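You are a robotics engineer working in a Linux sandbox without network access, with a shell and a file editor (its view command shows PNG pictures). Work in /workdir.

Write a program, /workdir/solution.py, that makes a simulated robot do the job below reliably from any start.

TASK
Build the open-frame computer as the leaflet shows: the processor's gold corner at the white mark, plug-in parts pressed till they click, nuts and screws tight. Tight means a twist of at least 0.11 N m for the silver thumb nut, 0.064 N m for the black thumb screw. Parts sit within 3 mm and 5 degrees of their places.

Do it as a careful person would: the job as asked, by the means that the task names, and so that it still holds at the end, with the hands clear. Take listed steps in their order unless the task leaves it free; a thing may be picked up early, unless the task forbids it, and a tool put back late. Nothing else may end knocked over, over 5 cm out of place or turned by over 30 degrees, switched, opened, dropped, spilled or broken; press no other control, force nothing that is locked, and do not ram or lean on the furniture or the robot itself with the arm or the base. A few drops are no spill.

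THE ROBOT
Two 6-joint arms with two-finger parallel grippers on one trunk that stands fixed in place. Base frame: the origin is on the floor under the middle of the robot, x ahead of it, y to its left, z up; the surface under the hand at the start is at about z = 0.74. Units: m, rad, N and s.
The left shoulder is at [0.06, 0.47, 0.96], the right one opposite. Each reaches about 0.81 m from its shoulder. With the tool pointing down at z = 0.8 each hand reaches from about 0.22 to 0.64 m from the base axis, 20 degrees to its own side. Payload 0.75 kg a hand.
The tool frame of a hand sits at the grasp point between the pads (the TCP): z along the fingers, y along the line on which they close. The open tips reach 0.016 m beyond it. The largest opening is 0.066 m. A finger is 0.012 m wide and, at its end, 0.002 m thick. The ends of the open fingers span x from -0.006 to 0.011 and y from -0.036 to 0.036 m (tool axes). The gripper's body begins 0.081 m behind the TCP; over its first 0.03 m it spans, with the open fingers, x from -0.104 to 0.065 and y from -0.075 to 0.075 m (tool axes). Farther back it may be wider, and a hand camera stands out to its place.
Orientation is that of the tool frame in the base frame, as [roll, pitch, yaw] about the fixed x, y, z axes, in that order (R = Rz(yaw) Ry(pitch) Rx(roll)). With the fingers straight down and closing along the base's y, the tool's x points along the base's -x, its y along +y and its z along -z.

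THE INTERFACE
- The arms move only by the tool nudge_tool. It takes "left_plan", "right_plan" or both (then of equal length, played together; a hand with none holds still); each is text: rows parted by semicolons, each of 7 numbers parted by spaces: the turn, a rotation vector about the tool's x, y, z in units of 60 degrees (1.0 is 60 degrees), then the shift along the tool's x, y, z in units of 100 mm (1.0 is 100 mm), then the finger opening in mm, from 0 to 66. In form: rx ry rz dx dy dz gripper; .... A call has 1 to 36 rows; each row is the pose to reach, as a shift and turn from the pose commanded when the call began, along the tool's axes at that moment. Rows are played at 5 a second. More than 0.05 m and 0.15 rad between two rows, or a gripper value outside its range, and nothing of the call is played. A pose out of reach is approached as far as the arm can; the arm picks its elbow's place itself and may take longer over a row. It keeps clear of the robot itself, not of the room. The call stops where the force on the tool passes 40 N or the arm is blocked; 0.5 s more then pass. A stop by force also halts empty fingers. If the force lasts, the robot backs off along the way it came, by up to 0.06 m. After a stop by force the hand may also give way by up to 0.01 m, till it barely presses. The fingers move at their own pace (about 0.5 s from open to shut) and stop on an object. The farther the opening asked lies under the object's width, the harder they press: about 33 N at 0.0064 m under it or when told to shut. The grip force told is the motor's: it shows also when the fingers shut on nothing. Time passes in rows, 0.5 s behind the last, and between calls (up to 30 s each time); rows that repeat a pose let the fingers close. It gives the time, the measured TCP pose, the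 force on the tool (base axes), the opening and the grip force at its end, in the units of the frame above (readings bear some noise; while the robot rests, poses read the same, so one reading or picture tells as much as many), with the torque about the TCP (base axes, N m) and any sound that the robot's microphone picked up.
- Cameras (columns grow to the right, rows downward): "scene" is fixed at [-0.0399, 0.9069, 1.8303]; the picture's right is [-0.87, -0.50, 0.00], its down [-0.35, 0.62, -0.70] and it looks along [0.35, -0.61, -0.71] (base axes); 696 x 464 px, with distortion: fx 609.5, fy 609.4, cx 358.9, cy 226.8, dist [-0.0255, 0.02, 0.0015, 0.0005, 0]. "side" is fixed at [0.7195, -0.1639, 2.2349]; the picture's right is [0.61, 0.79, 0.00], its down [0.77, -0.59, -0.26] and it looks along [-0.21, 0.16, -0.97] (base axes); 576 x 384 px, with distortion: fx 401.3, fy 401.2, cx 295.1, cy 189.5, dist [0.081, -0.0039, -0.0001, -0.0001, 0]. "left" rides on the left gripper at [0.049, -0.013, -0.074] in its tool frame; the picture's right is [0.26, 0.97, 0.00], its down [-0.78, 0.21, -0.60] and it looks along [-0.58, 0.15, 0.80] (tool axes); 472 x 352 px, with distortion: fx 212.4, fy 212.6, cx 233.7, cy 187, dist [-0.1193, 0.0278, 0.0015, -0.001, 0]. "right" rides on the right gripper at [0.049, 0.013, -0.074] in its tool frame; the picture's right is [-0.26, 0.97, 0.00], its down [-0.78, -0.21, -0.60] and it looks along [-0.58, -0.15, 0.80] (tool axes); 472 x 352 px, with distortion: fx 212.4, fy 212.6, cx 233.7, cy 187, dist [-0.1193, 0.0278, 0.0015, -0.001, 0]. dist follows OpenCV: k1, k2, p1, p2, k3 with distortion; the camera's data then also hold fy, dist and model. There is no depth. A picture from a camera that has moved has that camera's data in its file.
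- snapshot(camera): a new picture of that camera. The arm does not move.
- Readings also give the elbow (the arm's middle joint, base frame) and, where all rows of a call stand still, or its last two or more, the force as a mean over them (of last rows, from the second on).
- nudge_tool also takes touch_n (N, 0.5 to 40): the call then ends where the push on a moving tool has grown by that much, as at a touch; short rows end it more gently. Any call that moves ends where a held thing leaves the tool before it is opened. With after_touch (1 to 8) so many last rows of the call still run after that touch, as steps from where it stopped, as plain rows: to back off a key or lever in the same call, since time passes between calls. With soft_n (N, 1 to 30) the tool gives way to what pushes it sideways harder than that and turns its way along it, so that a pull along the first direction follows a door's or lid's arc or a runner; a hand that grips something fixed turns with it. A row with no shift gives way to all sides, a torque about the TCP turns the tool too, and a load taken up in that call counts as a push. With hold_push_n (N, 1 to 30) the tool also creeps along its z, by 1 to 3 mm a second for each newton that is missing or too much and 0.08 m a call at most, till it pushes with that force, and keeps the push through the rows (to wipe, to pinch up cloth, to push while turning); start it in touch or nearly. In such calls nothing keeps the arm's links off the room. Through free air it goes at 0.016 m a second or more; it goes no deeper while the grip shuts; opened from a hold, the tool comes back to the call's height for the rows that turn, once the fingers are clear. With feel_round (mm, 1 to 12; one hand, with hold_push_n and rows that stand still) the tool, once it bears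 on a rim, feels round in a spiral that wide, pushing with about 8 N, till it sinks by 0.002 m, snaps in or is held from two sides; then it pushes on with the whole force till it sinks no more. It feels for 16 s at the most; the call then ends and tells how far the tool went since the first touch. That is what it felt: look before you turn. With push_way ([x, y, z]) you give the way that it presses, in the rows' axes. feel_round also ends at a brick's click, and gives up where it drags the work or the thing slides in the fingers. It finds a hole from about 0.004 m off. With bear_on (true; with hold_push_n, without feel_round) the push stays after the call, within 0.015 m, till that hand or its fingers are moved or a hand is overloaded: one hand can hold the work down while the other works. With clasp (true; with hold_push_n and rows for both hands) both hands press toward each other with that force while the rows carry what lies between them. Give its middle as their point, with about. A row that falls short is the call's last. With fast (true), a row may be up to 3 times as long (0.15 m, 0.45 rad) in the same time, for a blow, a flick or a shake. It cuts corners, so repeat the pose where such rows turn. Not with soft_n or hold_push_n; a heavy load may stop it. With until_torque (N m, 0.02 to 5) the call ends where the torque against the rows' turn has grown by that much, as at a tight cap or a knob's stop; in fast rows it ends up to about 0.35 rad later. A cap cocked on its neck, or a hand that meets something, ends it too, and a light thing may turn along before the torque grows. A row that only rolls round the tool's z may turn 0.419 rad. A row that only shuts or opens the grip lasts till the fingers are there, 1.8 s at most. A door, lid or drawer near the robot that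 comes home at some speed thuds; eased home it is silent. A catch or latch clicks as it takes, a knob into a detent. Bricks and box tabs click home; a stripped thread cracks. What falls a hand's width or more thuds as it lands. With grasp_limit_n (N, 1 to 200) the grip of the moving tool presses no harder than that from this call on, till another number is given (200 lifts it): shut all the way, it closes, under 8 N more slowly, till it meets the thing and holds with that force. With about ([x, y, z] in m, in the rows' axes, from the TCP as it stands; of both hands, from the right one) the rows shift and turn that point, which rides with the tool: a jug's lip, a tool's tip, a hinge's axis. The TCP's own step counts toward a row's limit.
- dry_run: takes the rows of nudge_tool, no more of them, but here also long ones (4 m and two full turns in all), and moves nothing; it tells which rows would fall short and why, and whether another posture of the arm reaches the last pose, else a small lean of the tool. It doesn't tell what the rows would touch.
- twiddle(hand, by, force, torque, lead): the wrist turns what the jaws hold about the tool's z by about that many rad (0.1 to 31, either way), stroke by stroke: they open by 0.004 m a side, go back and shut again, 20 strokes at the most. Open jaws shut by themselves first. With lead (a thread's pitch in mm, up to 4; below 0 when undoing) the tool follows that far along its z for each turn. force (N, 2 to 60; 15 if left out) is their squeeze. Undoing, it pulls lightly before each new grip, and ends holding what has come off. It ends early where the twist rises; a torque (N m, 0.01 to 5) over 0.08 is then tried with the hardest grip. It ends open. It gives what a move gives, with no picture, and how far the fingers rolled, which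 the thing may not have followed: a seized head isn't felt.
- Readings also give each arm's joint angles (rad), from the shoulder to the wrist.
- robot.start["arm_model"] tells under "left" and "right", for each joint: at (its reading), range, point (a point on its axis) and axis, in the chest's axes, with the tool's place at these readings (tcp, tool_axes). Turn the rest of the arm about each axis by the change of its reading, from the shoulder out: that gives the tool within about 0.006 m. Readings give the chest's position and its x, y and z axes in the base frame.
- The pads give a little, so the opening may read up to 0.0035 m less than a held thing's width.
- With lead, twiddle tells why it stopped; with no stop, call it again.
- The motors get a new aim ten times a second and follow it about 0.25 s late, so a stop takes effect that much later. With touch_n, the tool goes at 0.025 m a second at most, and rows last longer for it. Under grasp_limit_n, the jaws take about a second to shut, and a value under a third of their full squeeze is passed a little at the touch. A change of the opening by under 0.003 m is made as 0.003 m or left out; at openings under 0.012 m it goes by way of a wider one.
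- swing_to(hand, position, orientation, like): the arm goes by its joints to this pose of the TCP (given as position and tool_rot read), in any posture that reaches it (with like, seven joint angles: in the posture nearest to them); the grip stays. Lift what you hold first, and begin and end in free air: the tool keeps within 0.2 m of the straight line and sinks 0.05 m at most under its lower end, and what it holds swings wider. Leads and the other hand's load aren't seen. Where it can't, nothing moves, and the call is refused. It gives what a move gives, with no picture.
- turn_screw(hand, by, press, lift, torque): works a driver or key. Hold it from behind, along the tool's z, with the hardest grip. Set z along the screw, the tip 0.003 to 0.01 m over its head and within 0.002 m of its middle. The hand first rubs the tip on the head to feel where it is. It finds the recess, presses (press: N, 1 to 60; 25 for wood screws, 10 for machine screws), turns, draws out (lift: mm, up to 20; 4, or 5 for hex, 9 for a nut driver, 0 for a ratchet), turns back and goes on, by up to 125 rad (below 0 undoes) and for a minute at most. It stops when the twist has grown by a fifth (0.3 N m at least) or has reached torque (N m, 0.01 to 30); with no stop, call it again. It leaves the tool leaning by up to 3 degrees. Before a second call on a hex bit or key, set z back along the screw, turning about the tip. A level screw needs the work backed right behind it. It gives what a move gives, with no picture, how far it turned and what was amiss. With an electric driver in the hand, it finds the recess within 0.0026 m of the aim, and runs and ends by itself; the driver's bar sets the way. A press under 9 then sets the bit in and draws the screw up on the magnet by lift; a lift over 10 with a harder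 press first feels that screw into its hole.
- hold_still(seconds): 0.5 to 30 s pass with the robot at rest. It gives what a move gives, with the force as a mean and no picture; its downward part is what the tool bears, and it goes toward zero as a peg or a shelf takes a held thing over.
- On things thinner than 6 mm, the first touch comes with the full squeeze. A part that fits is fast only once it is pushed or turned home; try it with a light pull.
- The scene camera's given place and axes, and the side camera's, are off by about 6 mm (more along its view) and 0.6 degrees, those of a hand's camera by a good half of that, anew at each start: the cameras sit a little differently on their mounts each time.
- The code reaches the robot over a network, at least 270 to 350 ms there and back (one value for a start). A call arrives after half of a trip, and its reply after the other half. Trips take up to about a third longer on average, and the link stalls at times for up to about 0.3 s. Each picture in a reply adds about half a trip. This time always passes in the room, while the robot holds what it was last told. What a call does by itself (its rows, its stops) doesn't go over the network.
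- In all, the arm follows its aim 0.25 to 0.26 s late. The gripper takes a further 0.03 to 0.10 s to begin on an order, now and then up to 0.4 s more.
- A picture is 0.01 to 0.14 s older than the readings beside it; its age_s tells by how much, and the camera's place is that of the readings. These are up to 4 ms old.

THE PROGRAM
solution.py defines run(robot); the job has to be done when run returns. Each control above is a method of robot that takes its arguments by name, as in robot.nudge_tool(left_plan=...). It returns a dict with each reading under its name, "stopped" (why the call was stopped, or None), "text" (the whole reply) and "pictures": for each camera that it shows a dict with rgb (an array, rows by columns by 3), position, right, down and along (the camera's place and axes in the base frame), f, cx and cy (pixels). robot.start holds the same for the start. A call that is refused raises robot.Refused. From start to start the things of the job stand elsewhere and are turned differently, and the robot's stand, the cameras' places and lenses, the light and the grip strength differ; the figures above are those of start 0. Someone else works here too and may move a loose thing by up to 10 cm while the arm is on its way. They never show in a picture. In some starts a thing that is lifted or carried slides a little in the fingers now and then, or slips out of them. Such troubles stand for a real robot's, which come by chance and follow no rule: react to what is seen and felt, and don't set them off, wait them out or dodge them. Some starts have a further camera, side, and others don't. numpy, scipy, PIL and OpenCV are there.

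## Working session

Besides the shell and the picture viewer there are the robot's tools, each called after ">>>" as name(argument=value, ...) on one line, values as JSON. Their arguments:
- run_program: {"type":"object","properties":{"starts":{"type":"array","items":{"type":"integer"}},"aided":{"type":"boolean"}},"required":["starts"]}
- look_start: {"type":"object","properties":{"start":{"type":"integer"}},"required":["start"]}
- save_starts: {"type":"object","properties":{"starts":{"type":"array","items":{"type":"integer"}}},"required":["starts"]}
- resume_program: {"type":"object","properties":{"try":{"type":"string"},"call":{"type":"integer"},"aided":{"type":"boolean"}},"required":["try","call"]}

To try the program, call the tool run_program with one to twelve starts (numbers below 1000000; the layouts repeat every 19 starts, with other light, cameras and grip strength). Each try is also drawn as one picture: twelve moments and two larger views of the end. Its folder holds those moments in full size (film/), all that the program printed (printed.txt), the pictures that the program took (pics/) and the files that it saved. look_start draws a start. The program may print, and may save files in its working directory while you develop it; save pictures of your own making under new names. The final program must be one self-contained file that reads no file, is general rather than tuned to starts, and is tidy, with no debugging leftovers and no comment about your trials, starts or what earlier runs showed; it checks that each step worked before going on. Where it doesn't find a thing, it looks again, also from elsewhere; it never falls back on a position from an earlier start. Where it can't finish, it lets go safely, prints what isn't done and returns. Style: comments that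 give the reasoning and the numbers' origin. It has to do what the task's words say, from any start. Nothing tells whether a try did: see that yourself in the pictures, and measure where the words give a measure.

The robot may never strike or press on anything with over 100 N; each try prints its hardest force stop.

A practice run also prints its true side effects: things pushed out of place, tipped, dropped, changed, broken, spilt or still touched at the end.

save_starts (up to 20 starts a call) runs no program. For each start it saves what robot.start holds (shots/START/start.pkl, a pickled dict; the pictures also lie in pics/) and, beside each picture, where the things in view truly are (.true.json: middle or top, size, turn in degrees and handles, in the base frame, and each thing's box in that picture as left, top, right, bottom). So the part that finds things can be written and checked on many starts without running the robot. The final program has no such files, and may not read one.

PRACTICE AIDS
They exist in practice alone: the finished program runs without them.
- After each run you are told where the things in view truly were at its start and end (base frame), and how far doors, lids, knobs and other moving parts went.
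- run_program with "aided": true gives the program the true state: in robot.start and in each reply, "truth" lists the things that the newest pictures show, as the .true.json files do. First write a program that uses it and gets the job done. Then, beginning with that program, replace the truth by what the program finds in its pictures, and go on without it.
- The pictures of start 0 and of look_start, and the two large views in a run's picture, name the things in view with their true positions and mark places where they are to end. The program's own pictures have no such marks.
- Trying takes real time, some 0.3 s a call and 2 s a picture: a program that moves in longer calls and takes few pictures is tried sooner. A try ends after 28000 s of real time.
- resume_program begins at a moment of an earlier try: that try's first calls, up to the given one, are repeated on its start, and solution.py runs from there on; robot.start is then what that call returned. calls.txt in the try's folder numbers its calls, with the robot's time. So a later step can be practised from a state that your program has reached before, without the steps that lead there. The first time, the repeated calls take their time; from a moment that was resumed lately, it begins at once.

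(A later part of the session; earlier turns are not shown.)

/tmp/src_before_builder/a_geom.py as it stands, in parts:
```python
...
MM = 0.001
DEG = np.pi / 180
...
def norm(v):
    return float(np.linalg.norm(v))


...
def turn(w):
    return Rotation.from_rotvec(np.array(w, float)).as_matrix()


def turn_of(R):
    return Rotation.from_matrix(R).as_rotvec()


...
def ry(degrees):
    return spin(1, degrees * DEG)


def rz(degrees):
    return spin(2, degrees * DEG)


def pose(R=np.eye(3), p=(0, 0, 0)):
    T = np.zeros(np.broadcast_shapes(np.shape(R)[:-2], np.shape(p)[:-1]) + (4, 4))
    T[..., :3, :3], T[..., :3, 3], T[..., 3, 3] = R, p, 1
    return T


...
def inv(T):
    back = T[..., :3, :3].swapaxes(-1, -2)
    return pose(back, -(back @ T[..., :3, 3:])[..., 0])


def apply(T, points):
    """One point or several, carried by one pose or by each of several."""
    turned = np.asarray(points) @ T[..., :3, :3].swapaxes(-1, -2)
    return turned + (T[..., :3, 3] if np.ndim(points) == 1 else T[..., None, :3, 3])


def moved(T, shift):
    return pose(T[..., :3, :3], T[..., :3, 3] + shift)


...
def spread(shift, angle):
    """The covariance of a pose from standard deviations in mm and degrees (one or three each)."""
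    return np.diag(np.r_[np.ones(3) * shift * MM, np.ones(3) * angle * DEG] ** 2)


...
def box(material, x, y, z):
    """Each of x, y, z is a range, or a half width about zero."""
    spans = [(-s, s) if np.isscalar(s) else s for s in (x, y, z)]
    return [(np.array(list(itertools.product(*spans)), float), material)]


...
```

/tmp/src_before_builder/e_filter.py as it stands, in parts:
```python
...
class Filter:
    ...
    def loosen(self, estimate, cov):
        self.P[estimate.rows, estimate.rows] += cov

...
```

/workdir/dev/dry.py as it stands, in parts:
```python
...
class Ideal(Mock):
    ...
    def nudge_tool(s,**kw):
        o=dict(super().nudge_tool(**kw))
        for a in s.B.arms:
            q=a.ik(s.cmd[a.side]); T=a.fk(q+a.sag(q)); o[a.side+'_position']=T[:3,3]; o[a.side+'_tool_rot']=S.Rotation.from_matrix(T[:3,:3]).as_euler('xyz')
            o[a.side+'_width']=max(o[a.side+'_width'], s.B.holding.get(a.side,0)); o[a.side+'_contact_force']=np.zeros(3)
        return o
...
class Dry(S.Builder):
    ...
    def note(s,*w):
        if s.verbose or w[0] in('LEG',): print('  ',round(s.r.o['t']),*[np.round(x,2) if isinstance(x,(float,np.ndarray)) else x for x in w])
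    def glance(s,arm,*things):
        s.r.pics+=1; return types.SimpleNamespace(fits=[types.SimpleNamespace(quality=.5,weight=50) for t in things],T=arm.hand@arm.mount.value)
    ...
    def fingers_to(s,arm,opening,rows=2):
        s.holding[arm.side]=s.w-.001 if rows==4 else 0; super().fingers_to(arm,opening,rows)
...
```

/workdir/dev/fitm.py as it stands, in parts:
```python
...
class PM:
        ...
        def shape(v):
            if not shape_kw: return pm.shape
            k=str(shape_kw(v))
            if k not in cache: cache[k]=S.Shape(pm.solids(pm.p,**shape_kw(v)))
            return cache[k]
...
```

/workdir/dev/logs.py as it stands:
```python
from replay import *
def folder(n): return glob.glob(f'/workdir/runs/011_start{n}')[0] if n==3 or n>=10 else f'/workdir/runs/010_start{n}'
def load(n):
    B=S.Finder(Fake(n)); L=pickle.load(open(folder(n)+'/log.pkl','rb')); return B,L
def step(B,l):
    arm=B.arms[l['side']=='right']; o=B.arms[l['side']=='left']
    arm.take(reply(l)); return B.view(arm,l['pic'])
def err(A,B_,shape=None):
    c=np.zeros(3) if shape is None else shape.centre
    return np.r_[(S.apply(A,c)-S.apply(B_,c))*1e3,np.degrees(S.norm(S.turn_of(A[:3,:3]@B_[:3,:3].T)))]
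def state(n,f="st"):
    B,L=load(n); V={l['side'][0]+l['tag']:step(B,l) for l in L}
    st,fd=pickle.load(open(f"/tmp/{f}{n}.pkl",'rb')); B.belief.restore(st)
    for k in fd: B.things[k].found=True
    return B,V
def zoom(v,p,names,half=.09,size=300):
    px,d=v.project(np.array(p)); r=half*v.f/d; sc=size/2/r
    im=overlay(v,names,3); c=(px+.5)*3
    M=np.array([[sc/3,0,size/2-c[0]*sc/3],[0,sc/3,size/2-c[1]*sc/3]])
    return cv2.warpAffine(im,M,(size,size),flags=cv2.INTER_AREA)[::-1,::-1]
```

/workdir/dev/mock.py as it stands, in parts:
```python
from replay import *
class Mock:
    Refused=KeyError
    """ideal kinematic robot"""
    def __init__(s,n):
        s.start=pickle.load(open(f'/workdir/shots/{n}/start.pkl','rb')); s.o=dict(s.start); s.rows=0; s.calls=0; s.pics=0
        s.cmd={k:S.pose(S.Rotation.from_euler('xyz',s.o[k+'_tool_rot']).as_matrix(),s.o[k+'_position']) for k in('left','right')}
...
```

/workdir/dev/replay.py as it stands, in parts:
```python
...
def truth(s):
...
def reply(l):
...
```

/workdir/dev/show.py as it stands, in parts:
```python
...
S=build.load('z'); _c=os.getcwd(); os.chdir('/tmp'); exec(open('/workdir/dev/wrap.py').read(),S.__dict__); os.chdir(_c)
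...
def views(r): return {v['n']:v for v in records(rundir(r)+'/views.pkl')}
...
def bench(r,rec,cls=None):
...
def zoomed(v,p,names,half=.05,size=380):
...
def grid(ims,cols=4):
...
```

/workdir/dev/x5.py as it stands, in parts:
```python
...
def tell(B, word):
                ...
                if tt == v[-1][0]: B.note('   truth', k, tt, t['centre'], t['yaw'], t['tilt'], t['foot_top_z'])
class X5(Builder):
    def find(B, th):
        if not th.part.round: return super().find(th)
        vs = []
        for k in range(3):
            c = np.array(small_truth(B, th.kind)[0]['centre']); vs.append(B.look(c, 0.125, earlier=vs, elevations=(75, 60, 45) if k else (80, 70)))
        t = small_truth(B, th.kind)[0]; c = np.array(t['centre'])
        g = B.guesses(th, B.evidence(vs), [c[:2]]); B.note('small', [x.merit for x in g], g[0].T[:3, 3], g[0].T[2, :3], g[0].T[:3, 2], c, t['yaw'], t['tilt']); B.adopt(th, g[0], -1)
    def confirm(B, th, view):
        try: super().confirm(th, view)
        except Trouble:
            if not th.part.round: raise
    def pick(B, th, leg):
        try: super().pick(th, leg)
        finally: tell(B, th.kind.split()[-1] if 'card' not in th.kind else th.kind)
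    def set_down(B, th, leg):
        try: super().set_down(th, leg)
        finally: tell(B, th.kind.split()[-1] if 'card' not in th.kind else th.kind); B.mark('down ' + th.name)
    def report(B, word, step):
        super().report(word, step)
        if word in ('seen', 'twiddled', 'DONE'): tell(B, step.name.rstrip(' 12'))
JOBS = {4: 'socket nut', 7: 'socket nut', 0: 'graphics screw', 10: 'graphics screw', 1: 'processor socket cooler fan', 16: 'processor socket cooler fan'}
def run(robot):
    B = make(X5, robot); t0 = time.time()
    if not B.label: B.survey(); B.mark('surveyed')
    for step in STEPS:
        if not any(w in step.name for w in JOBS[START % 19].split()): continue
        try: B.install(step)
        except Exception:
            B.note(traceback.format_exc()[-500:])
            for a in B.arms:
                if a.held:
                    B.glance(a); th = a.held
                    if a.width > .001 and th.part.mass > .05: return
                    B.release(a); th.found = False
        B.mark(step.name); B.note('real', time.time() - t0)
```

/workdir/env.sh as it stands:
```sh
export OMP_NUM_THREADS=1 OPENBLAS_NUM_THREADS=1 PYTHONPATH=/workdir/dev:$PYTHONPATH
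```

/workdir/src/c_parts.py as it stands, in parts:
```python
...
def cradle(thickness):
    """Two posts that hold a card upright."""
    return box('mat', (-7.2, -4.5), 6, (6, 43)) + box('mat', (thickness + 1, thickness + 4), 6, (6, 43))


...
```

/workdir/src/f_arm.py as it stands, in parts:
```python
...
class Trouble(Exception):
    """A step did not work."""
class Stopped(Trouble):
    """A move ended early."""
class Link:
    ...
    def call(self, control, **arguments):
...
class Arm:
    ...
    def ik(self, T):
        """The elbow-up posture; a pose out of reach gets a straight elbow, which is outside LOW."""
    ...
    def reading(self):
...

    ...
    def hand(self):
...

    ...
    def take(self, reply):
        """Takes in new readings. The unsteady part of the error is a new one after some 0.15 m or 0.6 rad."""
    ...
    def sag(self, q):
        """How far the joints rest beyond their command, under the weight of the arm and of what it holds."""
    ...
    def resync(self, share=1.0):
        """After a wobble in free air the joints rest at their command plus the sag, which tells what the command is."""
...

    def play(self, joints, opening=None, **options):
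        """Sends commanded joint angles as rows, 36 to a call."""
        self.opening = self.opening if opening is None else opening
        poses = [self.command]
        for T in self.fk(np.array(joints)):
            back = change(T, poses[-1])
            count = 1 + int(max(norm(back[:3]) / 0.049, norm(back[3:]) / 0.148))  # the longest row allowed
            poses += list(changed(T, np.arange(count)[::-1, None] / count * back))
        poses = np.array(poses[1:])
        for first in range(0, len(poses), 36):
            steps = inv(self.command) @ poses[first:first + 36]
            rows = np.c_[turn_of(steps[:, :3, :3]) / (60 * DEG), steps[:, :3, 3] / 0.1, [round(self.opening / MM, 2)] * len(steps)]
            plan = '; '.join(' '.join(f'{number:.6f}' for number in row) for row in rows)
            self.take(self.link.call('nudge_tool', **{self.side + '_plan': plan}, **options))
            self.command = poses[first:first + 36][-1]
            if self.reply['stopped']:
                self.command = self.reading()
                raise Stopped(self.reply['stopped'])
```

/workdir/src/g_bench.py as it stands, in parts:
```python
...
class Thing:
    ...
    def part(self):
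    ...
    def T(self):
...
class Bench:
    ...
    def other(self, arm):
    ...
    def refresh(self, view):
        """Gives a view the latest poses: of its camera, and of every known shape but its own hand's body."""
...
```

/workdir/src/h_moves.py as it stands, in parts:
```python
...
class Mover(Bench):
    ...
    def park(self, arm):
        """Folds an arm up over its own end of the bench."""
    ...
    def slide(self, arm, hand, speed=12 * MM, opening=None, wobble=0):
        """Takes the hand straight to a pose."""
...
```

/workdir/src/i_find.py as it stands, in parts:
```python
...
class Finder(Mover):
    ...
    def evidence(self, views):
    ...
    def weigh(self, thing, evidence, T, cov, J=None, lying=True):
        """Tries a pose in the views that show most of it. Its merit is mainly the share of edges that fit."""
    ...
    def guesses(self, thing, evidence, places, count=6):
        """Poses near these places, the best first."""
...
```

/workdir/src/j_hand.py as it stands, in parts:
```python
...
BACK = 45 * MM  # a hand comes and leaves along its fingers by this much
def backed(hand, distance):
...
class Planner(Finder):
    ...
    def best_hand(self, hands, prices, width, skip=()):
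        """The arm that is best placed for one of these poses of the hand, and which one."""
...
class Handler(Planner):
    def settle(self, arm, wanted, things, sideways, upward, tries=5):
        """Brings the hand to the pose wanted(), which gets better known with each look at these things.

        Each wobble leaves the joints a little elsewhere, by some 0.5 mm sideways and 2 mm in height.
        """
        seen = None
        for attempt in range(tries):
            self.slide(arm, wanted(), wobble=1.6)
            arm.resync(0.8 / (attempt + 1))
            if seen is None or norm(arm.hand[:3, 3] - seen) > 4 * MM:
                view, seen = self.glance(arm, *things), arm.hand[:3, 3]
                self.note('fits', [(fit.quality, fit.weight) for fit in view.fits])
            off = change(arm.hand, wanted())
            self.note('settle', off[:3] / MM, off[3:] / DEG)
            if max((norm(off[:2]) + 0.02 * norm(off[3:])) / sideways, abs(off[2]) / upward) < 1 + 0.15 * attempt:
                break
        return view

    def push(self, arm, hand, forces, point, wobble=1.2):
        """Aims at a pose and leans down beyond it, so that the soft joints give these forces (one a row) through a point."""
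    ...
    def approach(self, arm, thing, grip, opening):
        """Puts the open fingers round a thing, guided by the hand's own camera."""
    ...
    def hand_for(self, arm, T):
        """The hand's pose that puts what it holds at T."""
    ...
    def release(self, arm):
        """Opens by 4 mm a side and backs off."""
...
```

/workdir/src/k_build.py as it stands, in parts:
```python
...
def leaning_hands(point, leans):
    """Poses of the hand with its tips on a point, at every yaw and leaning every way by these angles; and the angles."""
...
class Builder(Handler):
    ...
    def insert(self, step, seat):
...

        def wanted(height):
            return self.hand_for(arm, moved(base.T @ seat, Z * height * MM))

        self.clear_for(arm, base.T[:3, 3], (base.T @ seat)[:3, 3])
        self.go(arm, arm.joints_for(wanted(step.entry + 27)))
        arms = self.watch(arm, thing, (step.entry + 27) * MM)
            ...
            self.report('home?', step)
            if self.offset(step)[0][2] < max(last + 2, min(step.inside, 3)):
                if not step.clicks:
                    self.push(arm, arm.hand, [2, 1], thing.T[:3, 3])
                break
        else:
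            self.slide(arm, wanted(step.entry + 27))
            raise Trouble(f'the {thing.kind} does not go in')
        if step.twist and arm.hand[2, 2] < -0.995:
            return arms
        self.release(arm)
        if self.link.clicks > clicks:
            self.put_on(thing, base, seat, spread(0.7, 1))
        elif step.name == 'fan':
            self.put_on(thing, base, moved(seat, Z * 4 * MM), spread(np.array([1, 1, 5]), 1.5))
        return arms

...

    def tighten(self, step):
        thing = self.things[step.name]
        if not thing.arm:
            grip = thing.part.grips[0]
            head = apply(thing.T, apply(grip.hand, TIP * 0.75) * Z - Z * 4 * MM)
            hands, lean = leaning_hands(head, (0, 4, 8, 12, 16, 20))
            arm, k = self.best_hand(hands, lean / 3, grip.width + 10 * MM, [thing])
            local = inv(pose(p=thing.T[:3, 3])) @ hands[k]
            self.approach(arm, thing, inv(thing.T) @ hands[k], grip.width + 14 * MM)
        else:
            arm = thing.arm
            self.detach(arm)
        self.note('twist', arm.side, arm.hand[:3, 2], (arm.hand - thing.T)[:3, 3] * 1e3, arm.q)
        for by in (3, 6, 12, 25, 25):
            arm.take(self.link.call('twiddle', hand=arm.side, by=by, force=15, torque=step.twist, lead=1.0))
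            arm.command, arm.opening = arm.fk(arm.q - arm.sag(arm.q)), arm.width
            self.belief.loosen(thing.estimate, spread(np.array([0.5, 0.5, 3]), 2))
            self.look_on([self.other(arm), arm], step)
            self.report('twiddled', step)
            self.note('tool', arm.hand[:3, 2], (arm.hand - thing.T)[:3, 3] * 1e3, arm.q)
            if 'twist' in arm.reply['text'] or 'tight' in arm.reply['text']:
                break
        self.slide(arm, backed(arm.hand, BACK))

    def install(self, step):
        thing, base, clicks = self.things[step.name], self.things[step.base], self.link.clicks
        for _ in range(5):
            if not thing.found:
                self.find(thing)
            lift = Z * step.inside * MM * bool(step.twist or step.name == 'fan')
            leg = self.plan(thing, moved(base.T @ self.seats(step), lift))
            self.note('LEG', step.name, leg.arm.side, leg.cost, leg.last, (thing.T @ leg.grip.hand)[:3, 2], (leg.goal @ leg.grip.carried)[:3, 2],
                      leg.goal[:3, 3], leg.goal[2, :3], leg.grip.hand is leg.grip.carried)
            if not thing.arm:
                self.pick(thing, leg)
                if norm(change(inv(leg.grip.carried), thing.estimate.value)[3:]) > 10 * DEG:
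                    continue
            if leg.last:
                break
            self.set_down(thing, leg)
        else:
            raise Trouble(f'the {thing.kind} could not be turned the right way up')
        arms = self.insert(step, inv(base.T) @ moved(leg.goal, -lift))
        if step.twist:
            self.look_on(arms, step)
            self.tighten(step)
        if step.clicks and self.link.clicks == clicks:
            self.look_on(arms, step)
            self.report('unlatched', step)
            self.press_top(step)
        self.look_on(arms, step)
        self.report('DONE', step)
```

View /tmp/a.png

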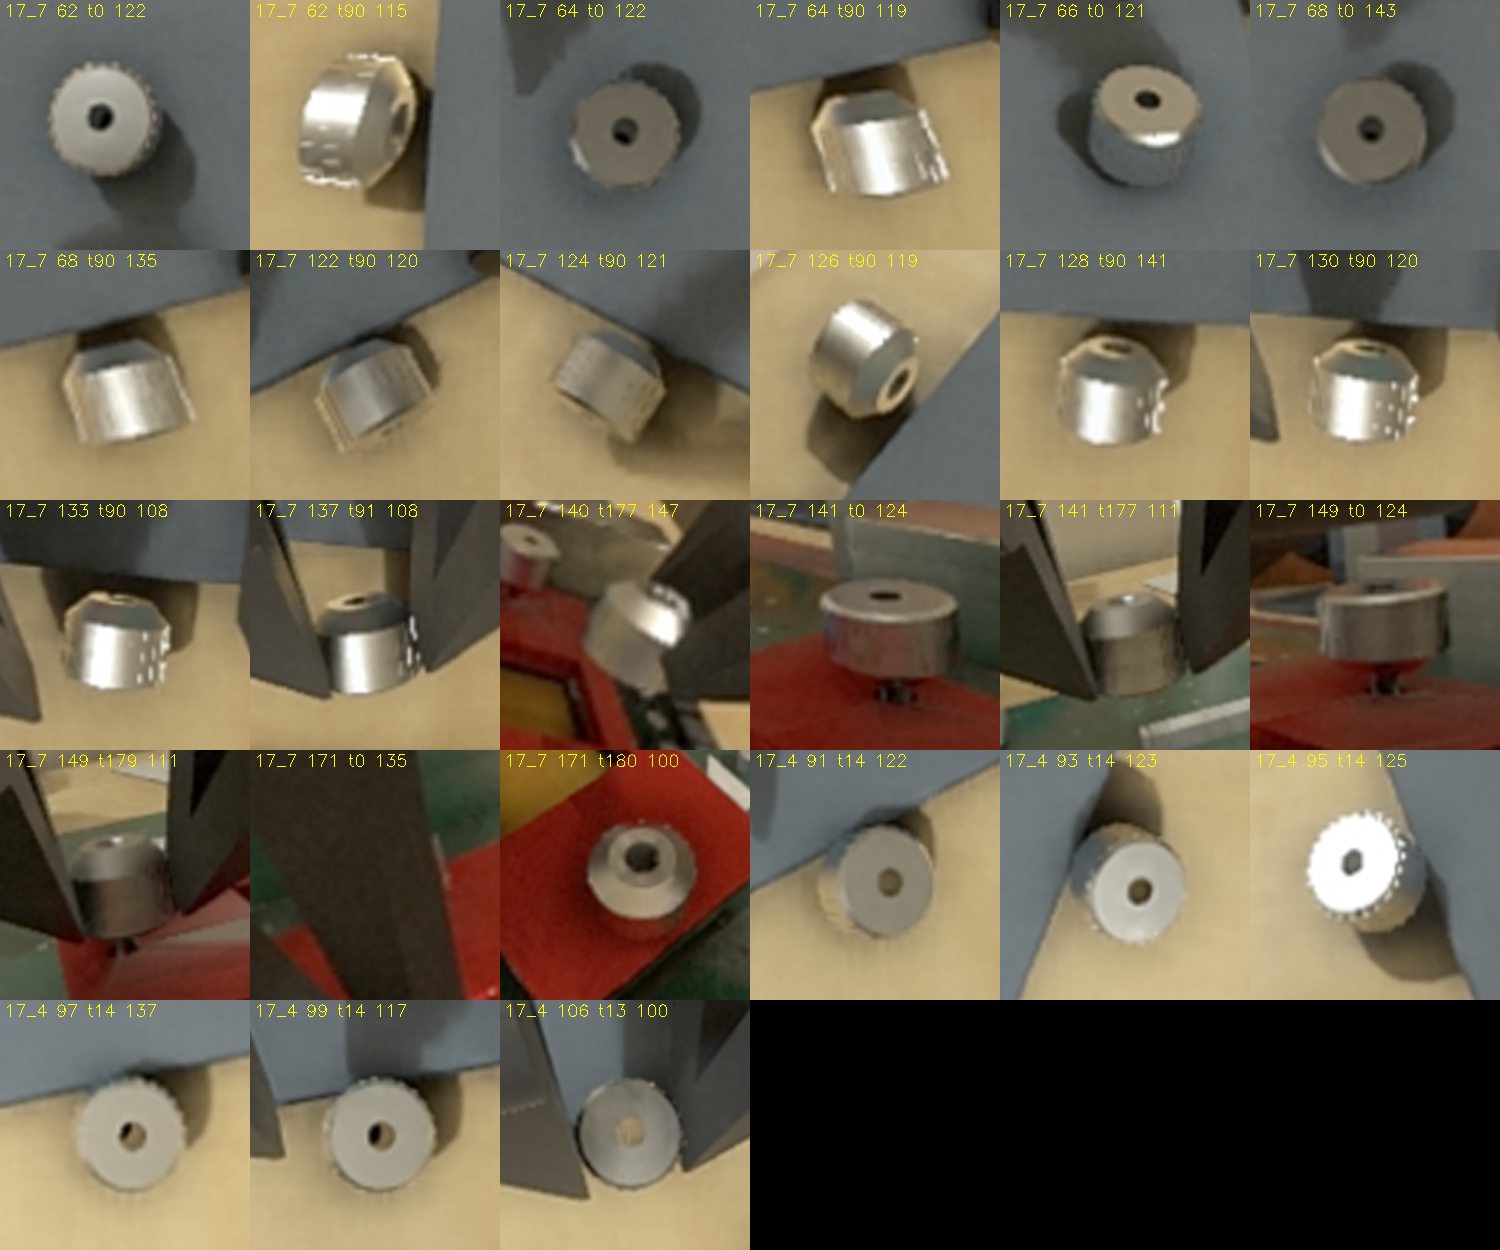

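```bash
cd /workdir; . ./env.sh; cat dev/m/rtray.txt; python3 dev/show.py 17_0:20,22+17_10:41,43 "right tray" 0 >/dev/null; cat > /tmp/t3.py <<'E'
from show import *
ims=[]
for r,n,p in (('17_0',20,(107,-57,20)),('17_0',22,(107,-57,20)),('17_0',20,(107,83,20)),('17_10',43,(107,-57,20))):
    V=views(r); B,arm=bench(r,V[n]); B.link.robot.snapshot=lambda camera:{'pictures':{camera:V[n]['pic']}}
    v=B.refresh(B.glance(arm)); c=S.apply(B.things['right tray'].T,np.array(p)/1e3)
    ims+=[zoomed(v,c,[],.04),zoomed(v,c,['right tray'],.04)]
grid(ims,4)
E
python3 /tmp/t3.py
```

```text
TRAY + placed(RED, (-50, 45, 14)) + placed(SOUND, (SX, SY, 7)) + placed(GPU, (GX, GY, 7))
#
SX, SY, GX, GY = ~20.1, ~-8.2, ~90.6, ~23.9
TRAY = (box('mat', 150, 115, (0, 6)) + placed(box('mat', ~11.8, ~34.8, (6, ~16.6)), (~-115.8, ~-54.7, 0)) + placed(rod('mat', (0, 0), ~1.6, (6, ~13.7), sides=8), (-120, 85, 0), (-120, 35, 0))
  + placed(box('mat', (~-7.3, ~-4.7), ~6.3, (6, PZ)) + box('mat', (~11.3, ~13.6), 5, (6, PZ)), (SX, ~-59.8, 0), (SX, ~25.5, 0))
  + placed(box('mat', (~-7.1, ~-5.4), ~6.3, (6, PZ)) + box('mat', (~33.5, ~38.2), 5, (6, PZ)), (GX, ~-56.9, 0), (GX, ~82.8, 0))) if (PZ := ~43.3) else 0
W1 = ~18.0
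RED = mirrored(box('red', (W1, 27), 55, (0, 6)), 0) + mirrored(box('red', W1, (W1, 55), (0, 6)) + rod('black', (0, ~43.6), ~1.8, (5, 6.1), sides=12), 1)
def tab(y): return placed(box('metal', (TX0, TX1), (~-11.2, TY), (~106.4, 106)) + rod('black', (~8.0, 0), ~2.7, (104.4, 106.1), sides=12) + box('metal', (TX0, TX1), (TY, TY + 1), (~8.0, 106)), (0, y, 0))
TX0, TX1, TY = ~-1.8, ~18.4, ~11.5
SB, ST, SE = ~16.9, ~81.2, ~48.0
SOUND = tab(-76.8) + box('teal', (~-2.1, -0.8), (-64, SE), (SB, ST)) + box('black', 0.8, (-65, SE), (~9.7, ST)) + box('teal', (0.8, ~12.6), (~-62.6, SE), (SB, ST)) + box('gold', 0.85, (~-14.1, ~10.9), (0, 9))
GB, GT, GE = ~16.6, ~106.7, ~72.8
GPU = (tab(-108.6) + box('orange', (~-2.9, -0.8), (~-91.6, GE), (GB, GT)) + box('black', 0.8, (-97, GE), (~9.8, GT)) + box('orange', (0.8, GF := ~33.2), (~-94.7, GE), (GB, GT)) + box('gold', 0.85, (~-44.3, ~44.3), (0, 9))
  + rod('grey', (FY := ~-6.8, FZ := ~55.4), ~34.9, (30, GF + 0.1), axis=0, sides=24) + rod('orange', (FY, FZ), ~12.7, (30, GF + 0.3), axis=0))
```

View /tmp/a.png

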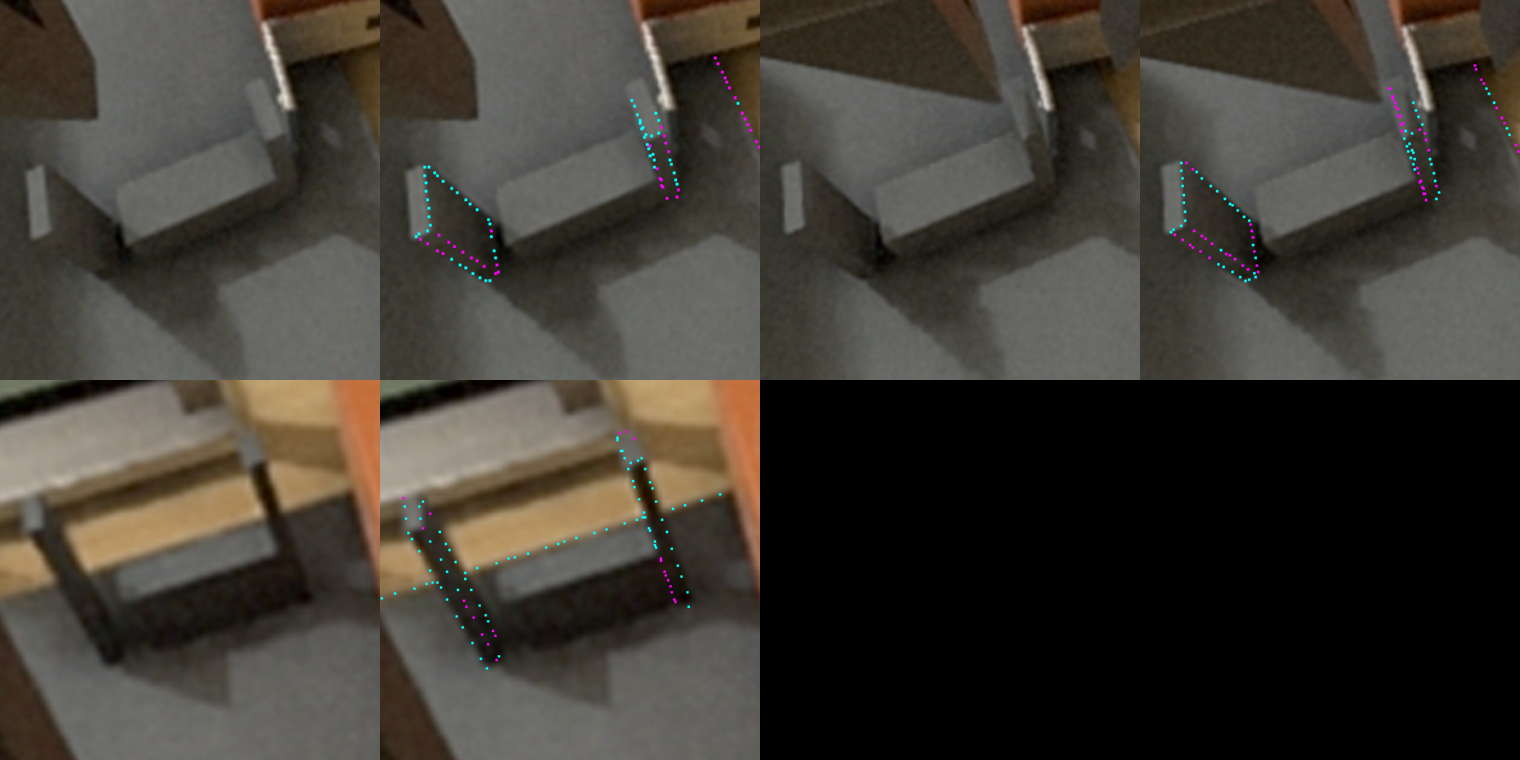

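```bash
cd /workdir; . ./env.sh; python3 - <<'E'
import re
def sub(f,a,b):
    s=open(f).read(); assert a in s,(f,a); open(f,'w').write(s.replace(a,b,1))
sub('src/c_parts.py','''    """Two posts that hold a card upright."""
    return box('mat', (-7.2, -4.5), 6, (6, 43)) + box('mat', (thickness + 1, thickness + 4), 6, (6, 43))''',
'''    """Two posts that hold a card upright, and the bar that it stands on."""
    return (box('mat', (-7.2, -4.3), 6, (6, 43)) + box('mat', (thickness + 1, thickness + 4), 6, (6, 43))
            + box('mat', (-1, thickness), 6, (6, 19.7)))''')
sub('src/f_arm.py','''            rows = np.c_[turn_of(steps[:, :3, :3]) / (60 * DEG), steps[:, :3, 3] / 0.1, [round(self.opening / MM, 2)] * len(steps)]
            plan = '; '.join(' '.join(f'{number:.6f}' for number in row) for row in rows)
            self.take(self.link.call('nudge_tool', **{self.side + '_plan': plan}, **options))
            self.command = poses[first:first + 36][-1]
            if self.reply['stopped']:
                self.command = self.reading()
                raise Stopped(self.reply['stopped'])
''','''            self.send(turn_of(steps[:, :3, :3]), steps[:, :3, 3], **options)

    def roll(self, angle, opening, step=0.41, **options):
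        """Brings the fingers to an opening, then turns the wrist alone, by up to step in a row."""
        self.opening = opening
        turns = np.linspace(0, angle, int(abs(angle) / step) + 2)[:, None] * Z
        self.send(turns, 0 * turns, **options)

    def send(self, turns, shifts, **options):
        rows = np.c_[turns / (60 * DEG), shifts / 0.1, [round(self.opening / MM, 2)] * len(turns)]
        plan = '; '.join(' '.join(f'{number:.6f}' for number in row) for row in rows)
        self.take(self.link.call('nudge_tool', **{self.side + '_plan': plan}, **options))
        self.command = self.command @ pose(turn(turns[-1]), shifts[-1])
        if self.reply['stopped']:
            self.command = self.reading()
            raise Stopped(self.reply['stopped'])

    def hover(self):
        """Asks for just the pose that the arm is in, so that it pushes on nothing."""
        self.play([self.q - self.sag(self.q)])
''')
sub('src/j_hand.py','''            self.slide(arm, wanted(), wobble=1.6)
            arm.resync(0.8 / (attempt + 1))
''','''            self.slide(arm, wanted(), wobble=1.6)
            if norm((arm.hand - wanted())[:3, 3]) > 14 * MM:
                break
            arm.resync(0.8 / (attempt + 1))
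''')
sub('src/j_hand.py','''            if max((norm(off[:2]) + 0.02 * norm(off[3:])) / sideways, abs(off[2]) / upward) < 1 + 0.15 * attempt:
                break
        return view
''','''            if max((norm(off[:2]) + 0.02 * norm(off[3:])) / sideways, abs(off[2]) / upward) < 1 + 0.15 * attempt:
                return
        if norm((arm.hand - wanted())[:3, 3]) > max(2.5 * MM, 2 * upward):
            raise Trouble('something is in the way of the hand')
''')
s=open('src/k_build.py').read()
a=s.index("    def tighten(self, step):"); b=s.index("    def install(self, step):")
s=s[:a]+'''    def tighten(self, step):
        """Turns a nut or screw down by strokes of nearly a full turn of the wrist."""
        thing = self.things[step.name]
        width, tips = thing.part.grips[0].width, Z * (thing.part.shape.high[:, 2].max() - 8 * MM)
        hands, lean = leaning_hands(apply(thing.T, tips), (0, 3, 6, 9, 12, 15, 18))
        arm, k = self.best_hand(hands, lean / 2, width + 10 * MM, [thing])
        self.park(self.other(arm))
        self.approach(arm, thing, inv(thing.T) @ hands[k], width + 12 * MM)
        self.note('twist', arm.side, arm.hand[:3, 2], (arm.tip - apply(thing.T, tips)) * 1e3, arm.q)
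        stops = 0
        for stroke in range(16):
            arm.roll(arm.LOW[5] + 0.05 - arm.q[5], width + 12 * MM)
            self.belief.loosen(thing.estimate, spread(np.array([0.2, 0.2, 1]), 0.5))
            self.glance(arm, thing)
            self.report('stroke', step)
            off = apply(thing.T, tips) - arm.tip
            self.note('off', off * 1e3, arm.reply[arm.side + '_wrist_torque'], arm.reply[arm.side + '_contact_force'])
            if stops >= 3:
                break
            if norm(off) > 2.5 * MM:
                self.settle(arm, lambda: moved(arm.hand, apply(thing.T, tips) - arm.tip), [thing], 1.2 * MM, 1.5 * MM)
            self.fingers_to(arm, width - 8 * MM, 1)
            if stroke < 2:
                self.push(arm, arm.hand, [2, 4], arm.tip)
            q = arm.q[5]
            try:
                arm.roll(arm.HIGH[5] - 0.05 - arm.q[5], width - 8 * MM, until_torque=step.twist)
            except Stopped:
                stops += 1
            self.note('rolled', arm.q[5] - q, arm.ik(arm.command)[5] - arm.q[5], arm.width * 1e3, arm.reply[arm.side + '_wrist_torque'], arm.reply[arm.side + '_contact_force'])
            arm.hover()
        self.after(arm, step, width)
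        self.slide(arm, backed(arm.hand, BACK))

    def after(self, arm, step, width):
        pass

'''+s[b:]
s=s.replace('''        if step.twist and arm.hand[2, 2] < -0.995:
            return arms
''','')
s=s.replace('''        def wanted(height):
            return self.hand_for(arm, moved(base.T @ seat, Z * height * MM))
''','''        def wanted(height):
            # The fan slides down along the cooler's fins, so it comes toward them from the side.
            aside = -base.T[:3, 0] * max(height - step.entry - 4, 0) * 0.7 * (step.name == 'fan')
            return self.hand_for(arm, moved(base.T @ seat, (Z * height + aside) * MM))
''')
open('src/k_build.py','w').write(s)
s=open('dev/x5.py').read()
s=s.replace("""        g = B.guesses(th, B.evidence(vs), [c[:2]]);""","""        ev = B.evidence(vs); c = c + self_shift(B)
        if t['tilt'] > 60: Rs = [rz(t['yaw'] + a) @ ry(t['tilt']) for a in (90, -90)]
        elif t['tilt'] > 5: Rs = [rz(a) @ ry(t['tilt']) for a in range(0, 360, 45)]
        else: Rs = [np.eye(3)]
        g = sorted((B.weigh(th, ev, pose(R, c - R @ th.part.shape.centre), spread(np.array([3, 3, 1.5]), 4)) for R in Rs), key=lambda g: -g.merit)
       """)
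s=s.replace("class X5(Builder):","""def self_shift(B):
    t = [v for k, v in B.tap.truth.items() if k == 'card holder'][0][-1][1]
    return np.r_[B.things['right tray'].T[:2, 3] - t['centre'][:2], 0]
class X5(Builder):
    def after(B, arm, step, width):
        if step.name[-1] == '1': return
        for k, (a, st) in enumerate([(.1, .05), (.1, .05), (.2, .05), (.5, .1), (1, .4), (2, .4)]):
            arm.roll(a, width - 8 * MM, st); B.note('hard', a, arm.ik(arm.command)[5] - arm.q[5], arm.reply[arm.side + '_wrist_torque'], arm.reply[arm.side + '_grasp_force']); B.glance(arm); tell(B, step.name[:-2])
        arm.hover(); arm.roll(-.5, width + 12 * MM); arm.roll(.5, width + 12 * MM, .1); B.note('free', arm.ik(arm.command)[5] - arm.q[5], arm.reply[arm.side + '_wrist_torque'])""")
s=s.replace("'twiddled'","'stroke'")
s=re.sub(r"JOBS = .*","JOBS = {5: 'socket nut', 8: 'socket nut', 9: 'socket nut', 0: 'socket nut', 6: 'graphics screw', 2: 'graphics screw', 4: 'graphics screw', 15: 'graphics screw', 17: 'graphics screw', 11: 'graphics screw', 16: 'processor cooler fan', 18: 'processor cooler fan'}",s)
s=s.replace("""        try: B.install(step)
        except Exception:
            B.note(traceback.format_exc()[-500:])
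            for a in B.arms:
                if a.held:
                    B.glance(a); th = a.held
                    if a.width > .001 and th.part.mass > .05: return
                    B.release(a); th.found = False
""","""        for attempt in range(2):
            try: B.install(step); break
            except Exception as e:
                B.note('FAILED', repr(e)[:150] if isinstance(e, Trouble) else traceback.format_exc()[-700:])
                for a in B.arms:
                    if a.held:
                        B.glance(a)
                        if 'left the tool' not in str(e) and a.held.part.mass > .05: return
                        B.release(a)
                    elif a.hand[2, 3] < .83:
                        a.hover(); B.release(a)
                B.things[step.name].found = False
""")
open('dev/x5.py','w').write(s)
E
sed -n '/def find/,/def confirm/p' dev/x5.py; python3 dev/dry.py 0 nut,fan,screw 2>&1 | tail; python3 dev/build.py dev/wrap.py dev/x5.py; python3 -c "import solution"
```

```text
    def find(B, th):
        if not th.part.round: return super().find(th)
        vs = []
        for k in range(3):
            c = np.array(small_truth(B, th.kind)[0]['centre']); vs.append(B.look(c, 0.125, earlier=vs, elevations=(75, 60, 45) if k else (80, 70)))
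        t = small_truth(B, th.kind)[0]; c = np.array(t['centre'])
        ev = B.evidence(vs); c = c + self_shift(B)
        if t['tilt'] > 60: Rs = [rz(t['yaw'] + a) @ ry(t['tilt']) for a in (90, -90)]
        elif t['tilt'] > 5: Rs = [rz(a) @ ry(t['tilt']) for a in range(0, 360, 45)]
        else: Rs = [np.eye(3)]
        g = sorted((B.weigh(th, ev, pose(R, c - R @ th.part.shape.centre), spread(np.array([3, 3, 1.5]), 4)) for R in Rs), key=lambda g: -g.merit)
        B.note('small', [x.merit for x in g], g[0].T[:3, 3], g[0].T[2, :3], g[0].T[:3, 2], c, t['yaw'], t['tilt']); B.adopt(th, g[0], -1)
    def confirm(B, th, view):
              ~~~~~~~~~~~~~~^^^^^^^^^^^^^^^^^^^^^^^^^^^^^^^^^^^^^^^^^^^^^^^^^^^^^^^^
  File "/workdir/src/f_arm.py", line 23, in call
    reply = getattr(self.robot, control)(**arguments)
  File "/workdir/dev/dry.py", line 9, in nudge_tool
    o=dict(super().nudge_tool(**kw))
           ~~~~~~~~~~~~~~~~~~^^^^^^
  File "/workdir/dev/mock.py", line 14, in nudge_tool
    assert kw.get('fast') or (a<.05 and b<.15),(a,b)
           ^^^^^^^^^^^^^^^^^^^^^^^^^^^^^^^^^^^
AssertionError: (np.float64(0.0), np.float64(0.3742903959462394))
```

```bash
cd /workdir; . ./env.sh; sed -i "s/assert kw.get('fast') or (a<.05 and b<.15),(a,b)/assert kw.get('fast') or (a<.05 and b<.15) or (b<.419 and not R[:,[0,1,3,4,5]].any()),(a,b)/" dev/mock.py; sed -i "s/o\[a.side+'_contact_force'\]=np.zeros(3)/o[a.side+'_contact_force']=o[a.side+'_wrist_torque']=np.zeros(3)/" dev/dry.py; python3 dev/dry.py 0 nut,fan,screw 2>&1 | tail -12
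```

```text
   0 LEG nut 1 right 3.89 True [ 0.02  0.05 -1.  ] [ 0.71  0.01 -0.71] [ 0.35 -0.05  0.78] [-0. -0.  1.] True
  cpu 4.8 nut 1
   225 LEG nut 2 right 1.11 True [-0.1  -0.24 -0.97] [-0.07  0.25 -0.97] [0.35 0.03 0.78] [0. 0. 1.] True
  TROUBLE nut 2 no hand can reach there
  cpu 12.4 nut 2
   263 LEG fan left 0.57 True [ 0.01 -0.25 -0.97] [ 0.01 -0.26 -0.97] [ 0.32 -0.01  0.83] [0. 0. 1.] True
  cpu 1.4 fan
   321 LEG screw 1 right 2.47 True [-0.37  0.52 -0.77] [-0.22  0.76 -0.61] [ 0.45 -0.12  0.86] [-0.  0.  1.] True
  cpu 1.6 screw 1
   541 LEG screw 2 right 2.87 True [-0.55 -0.26 -0.79] [-0.01  0.79 -0.61] [ 0.52 -0.12  0.86] [-0.  0.  1.] True
  cpu 2.2 screw 2
sim 764 calls 291 pics 144
```

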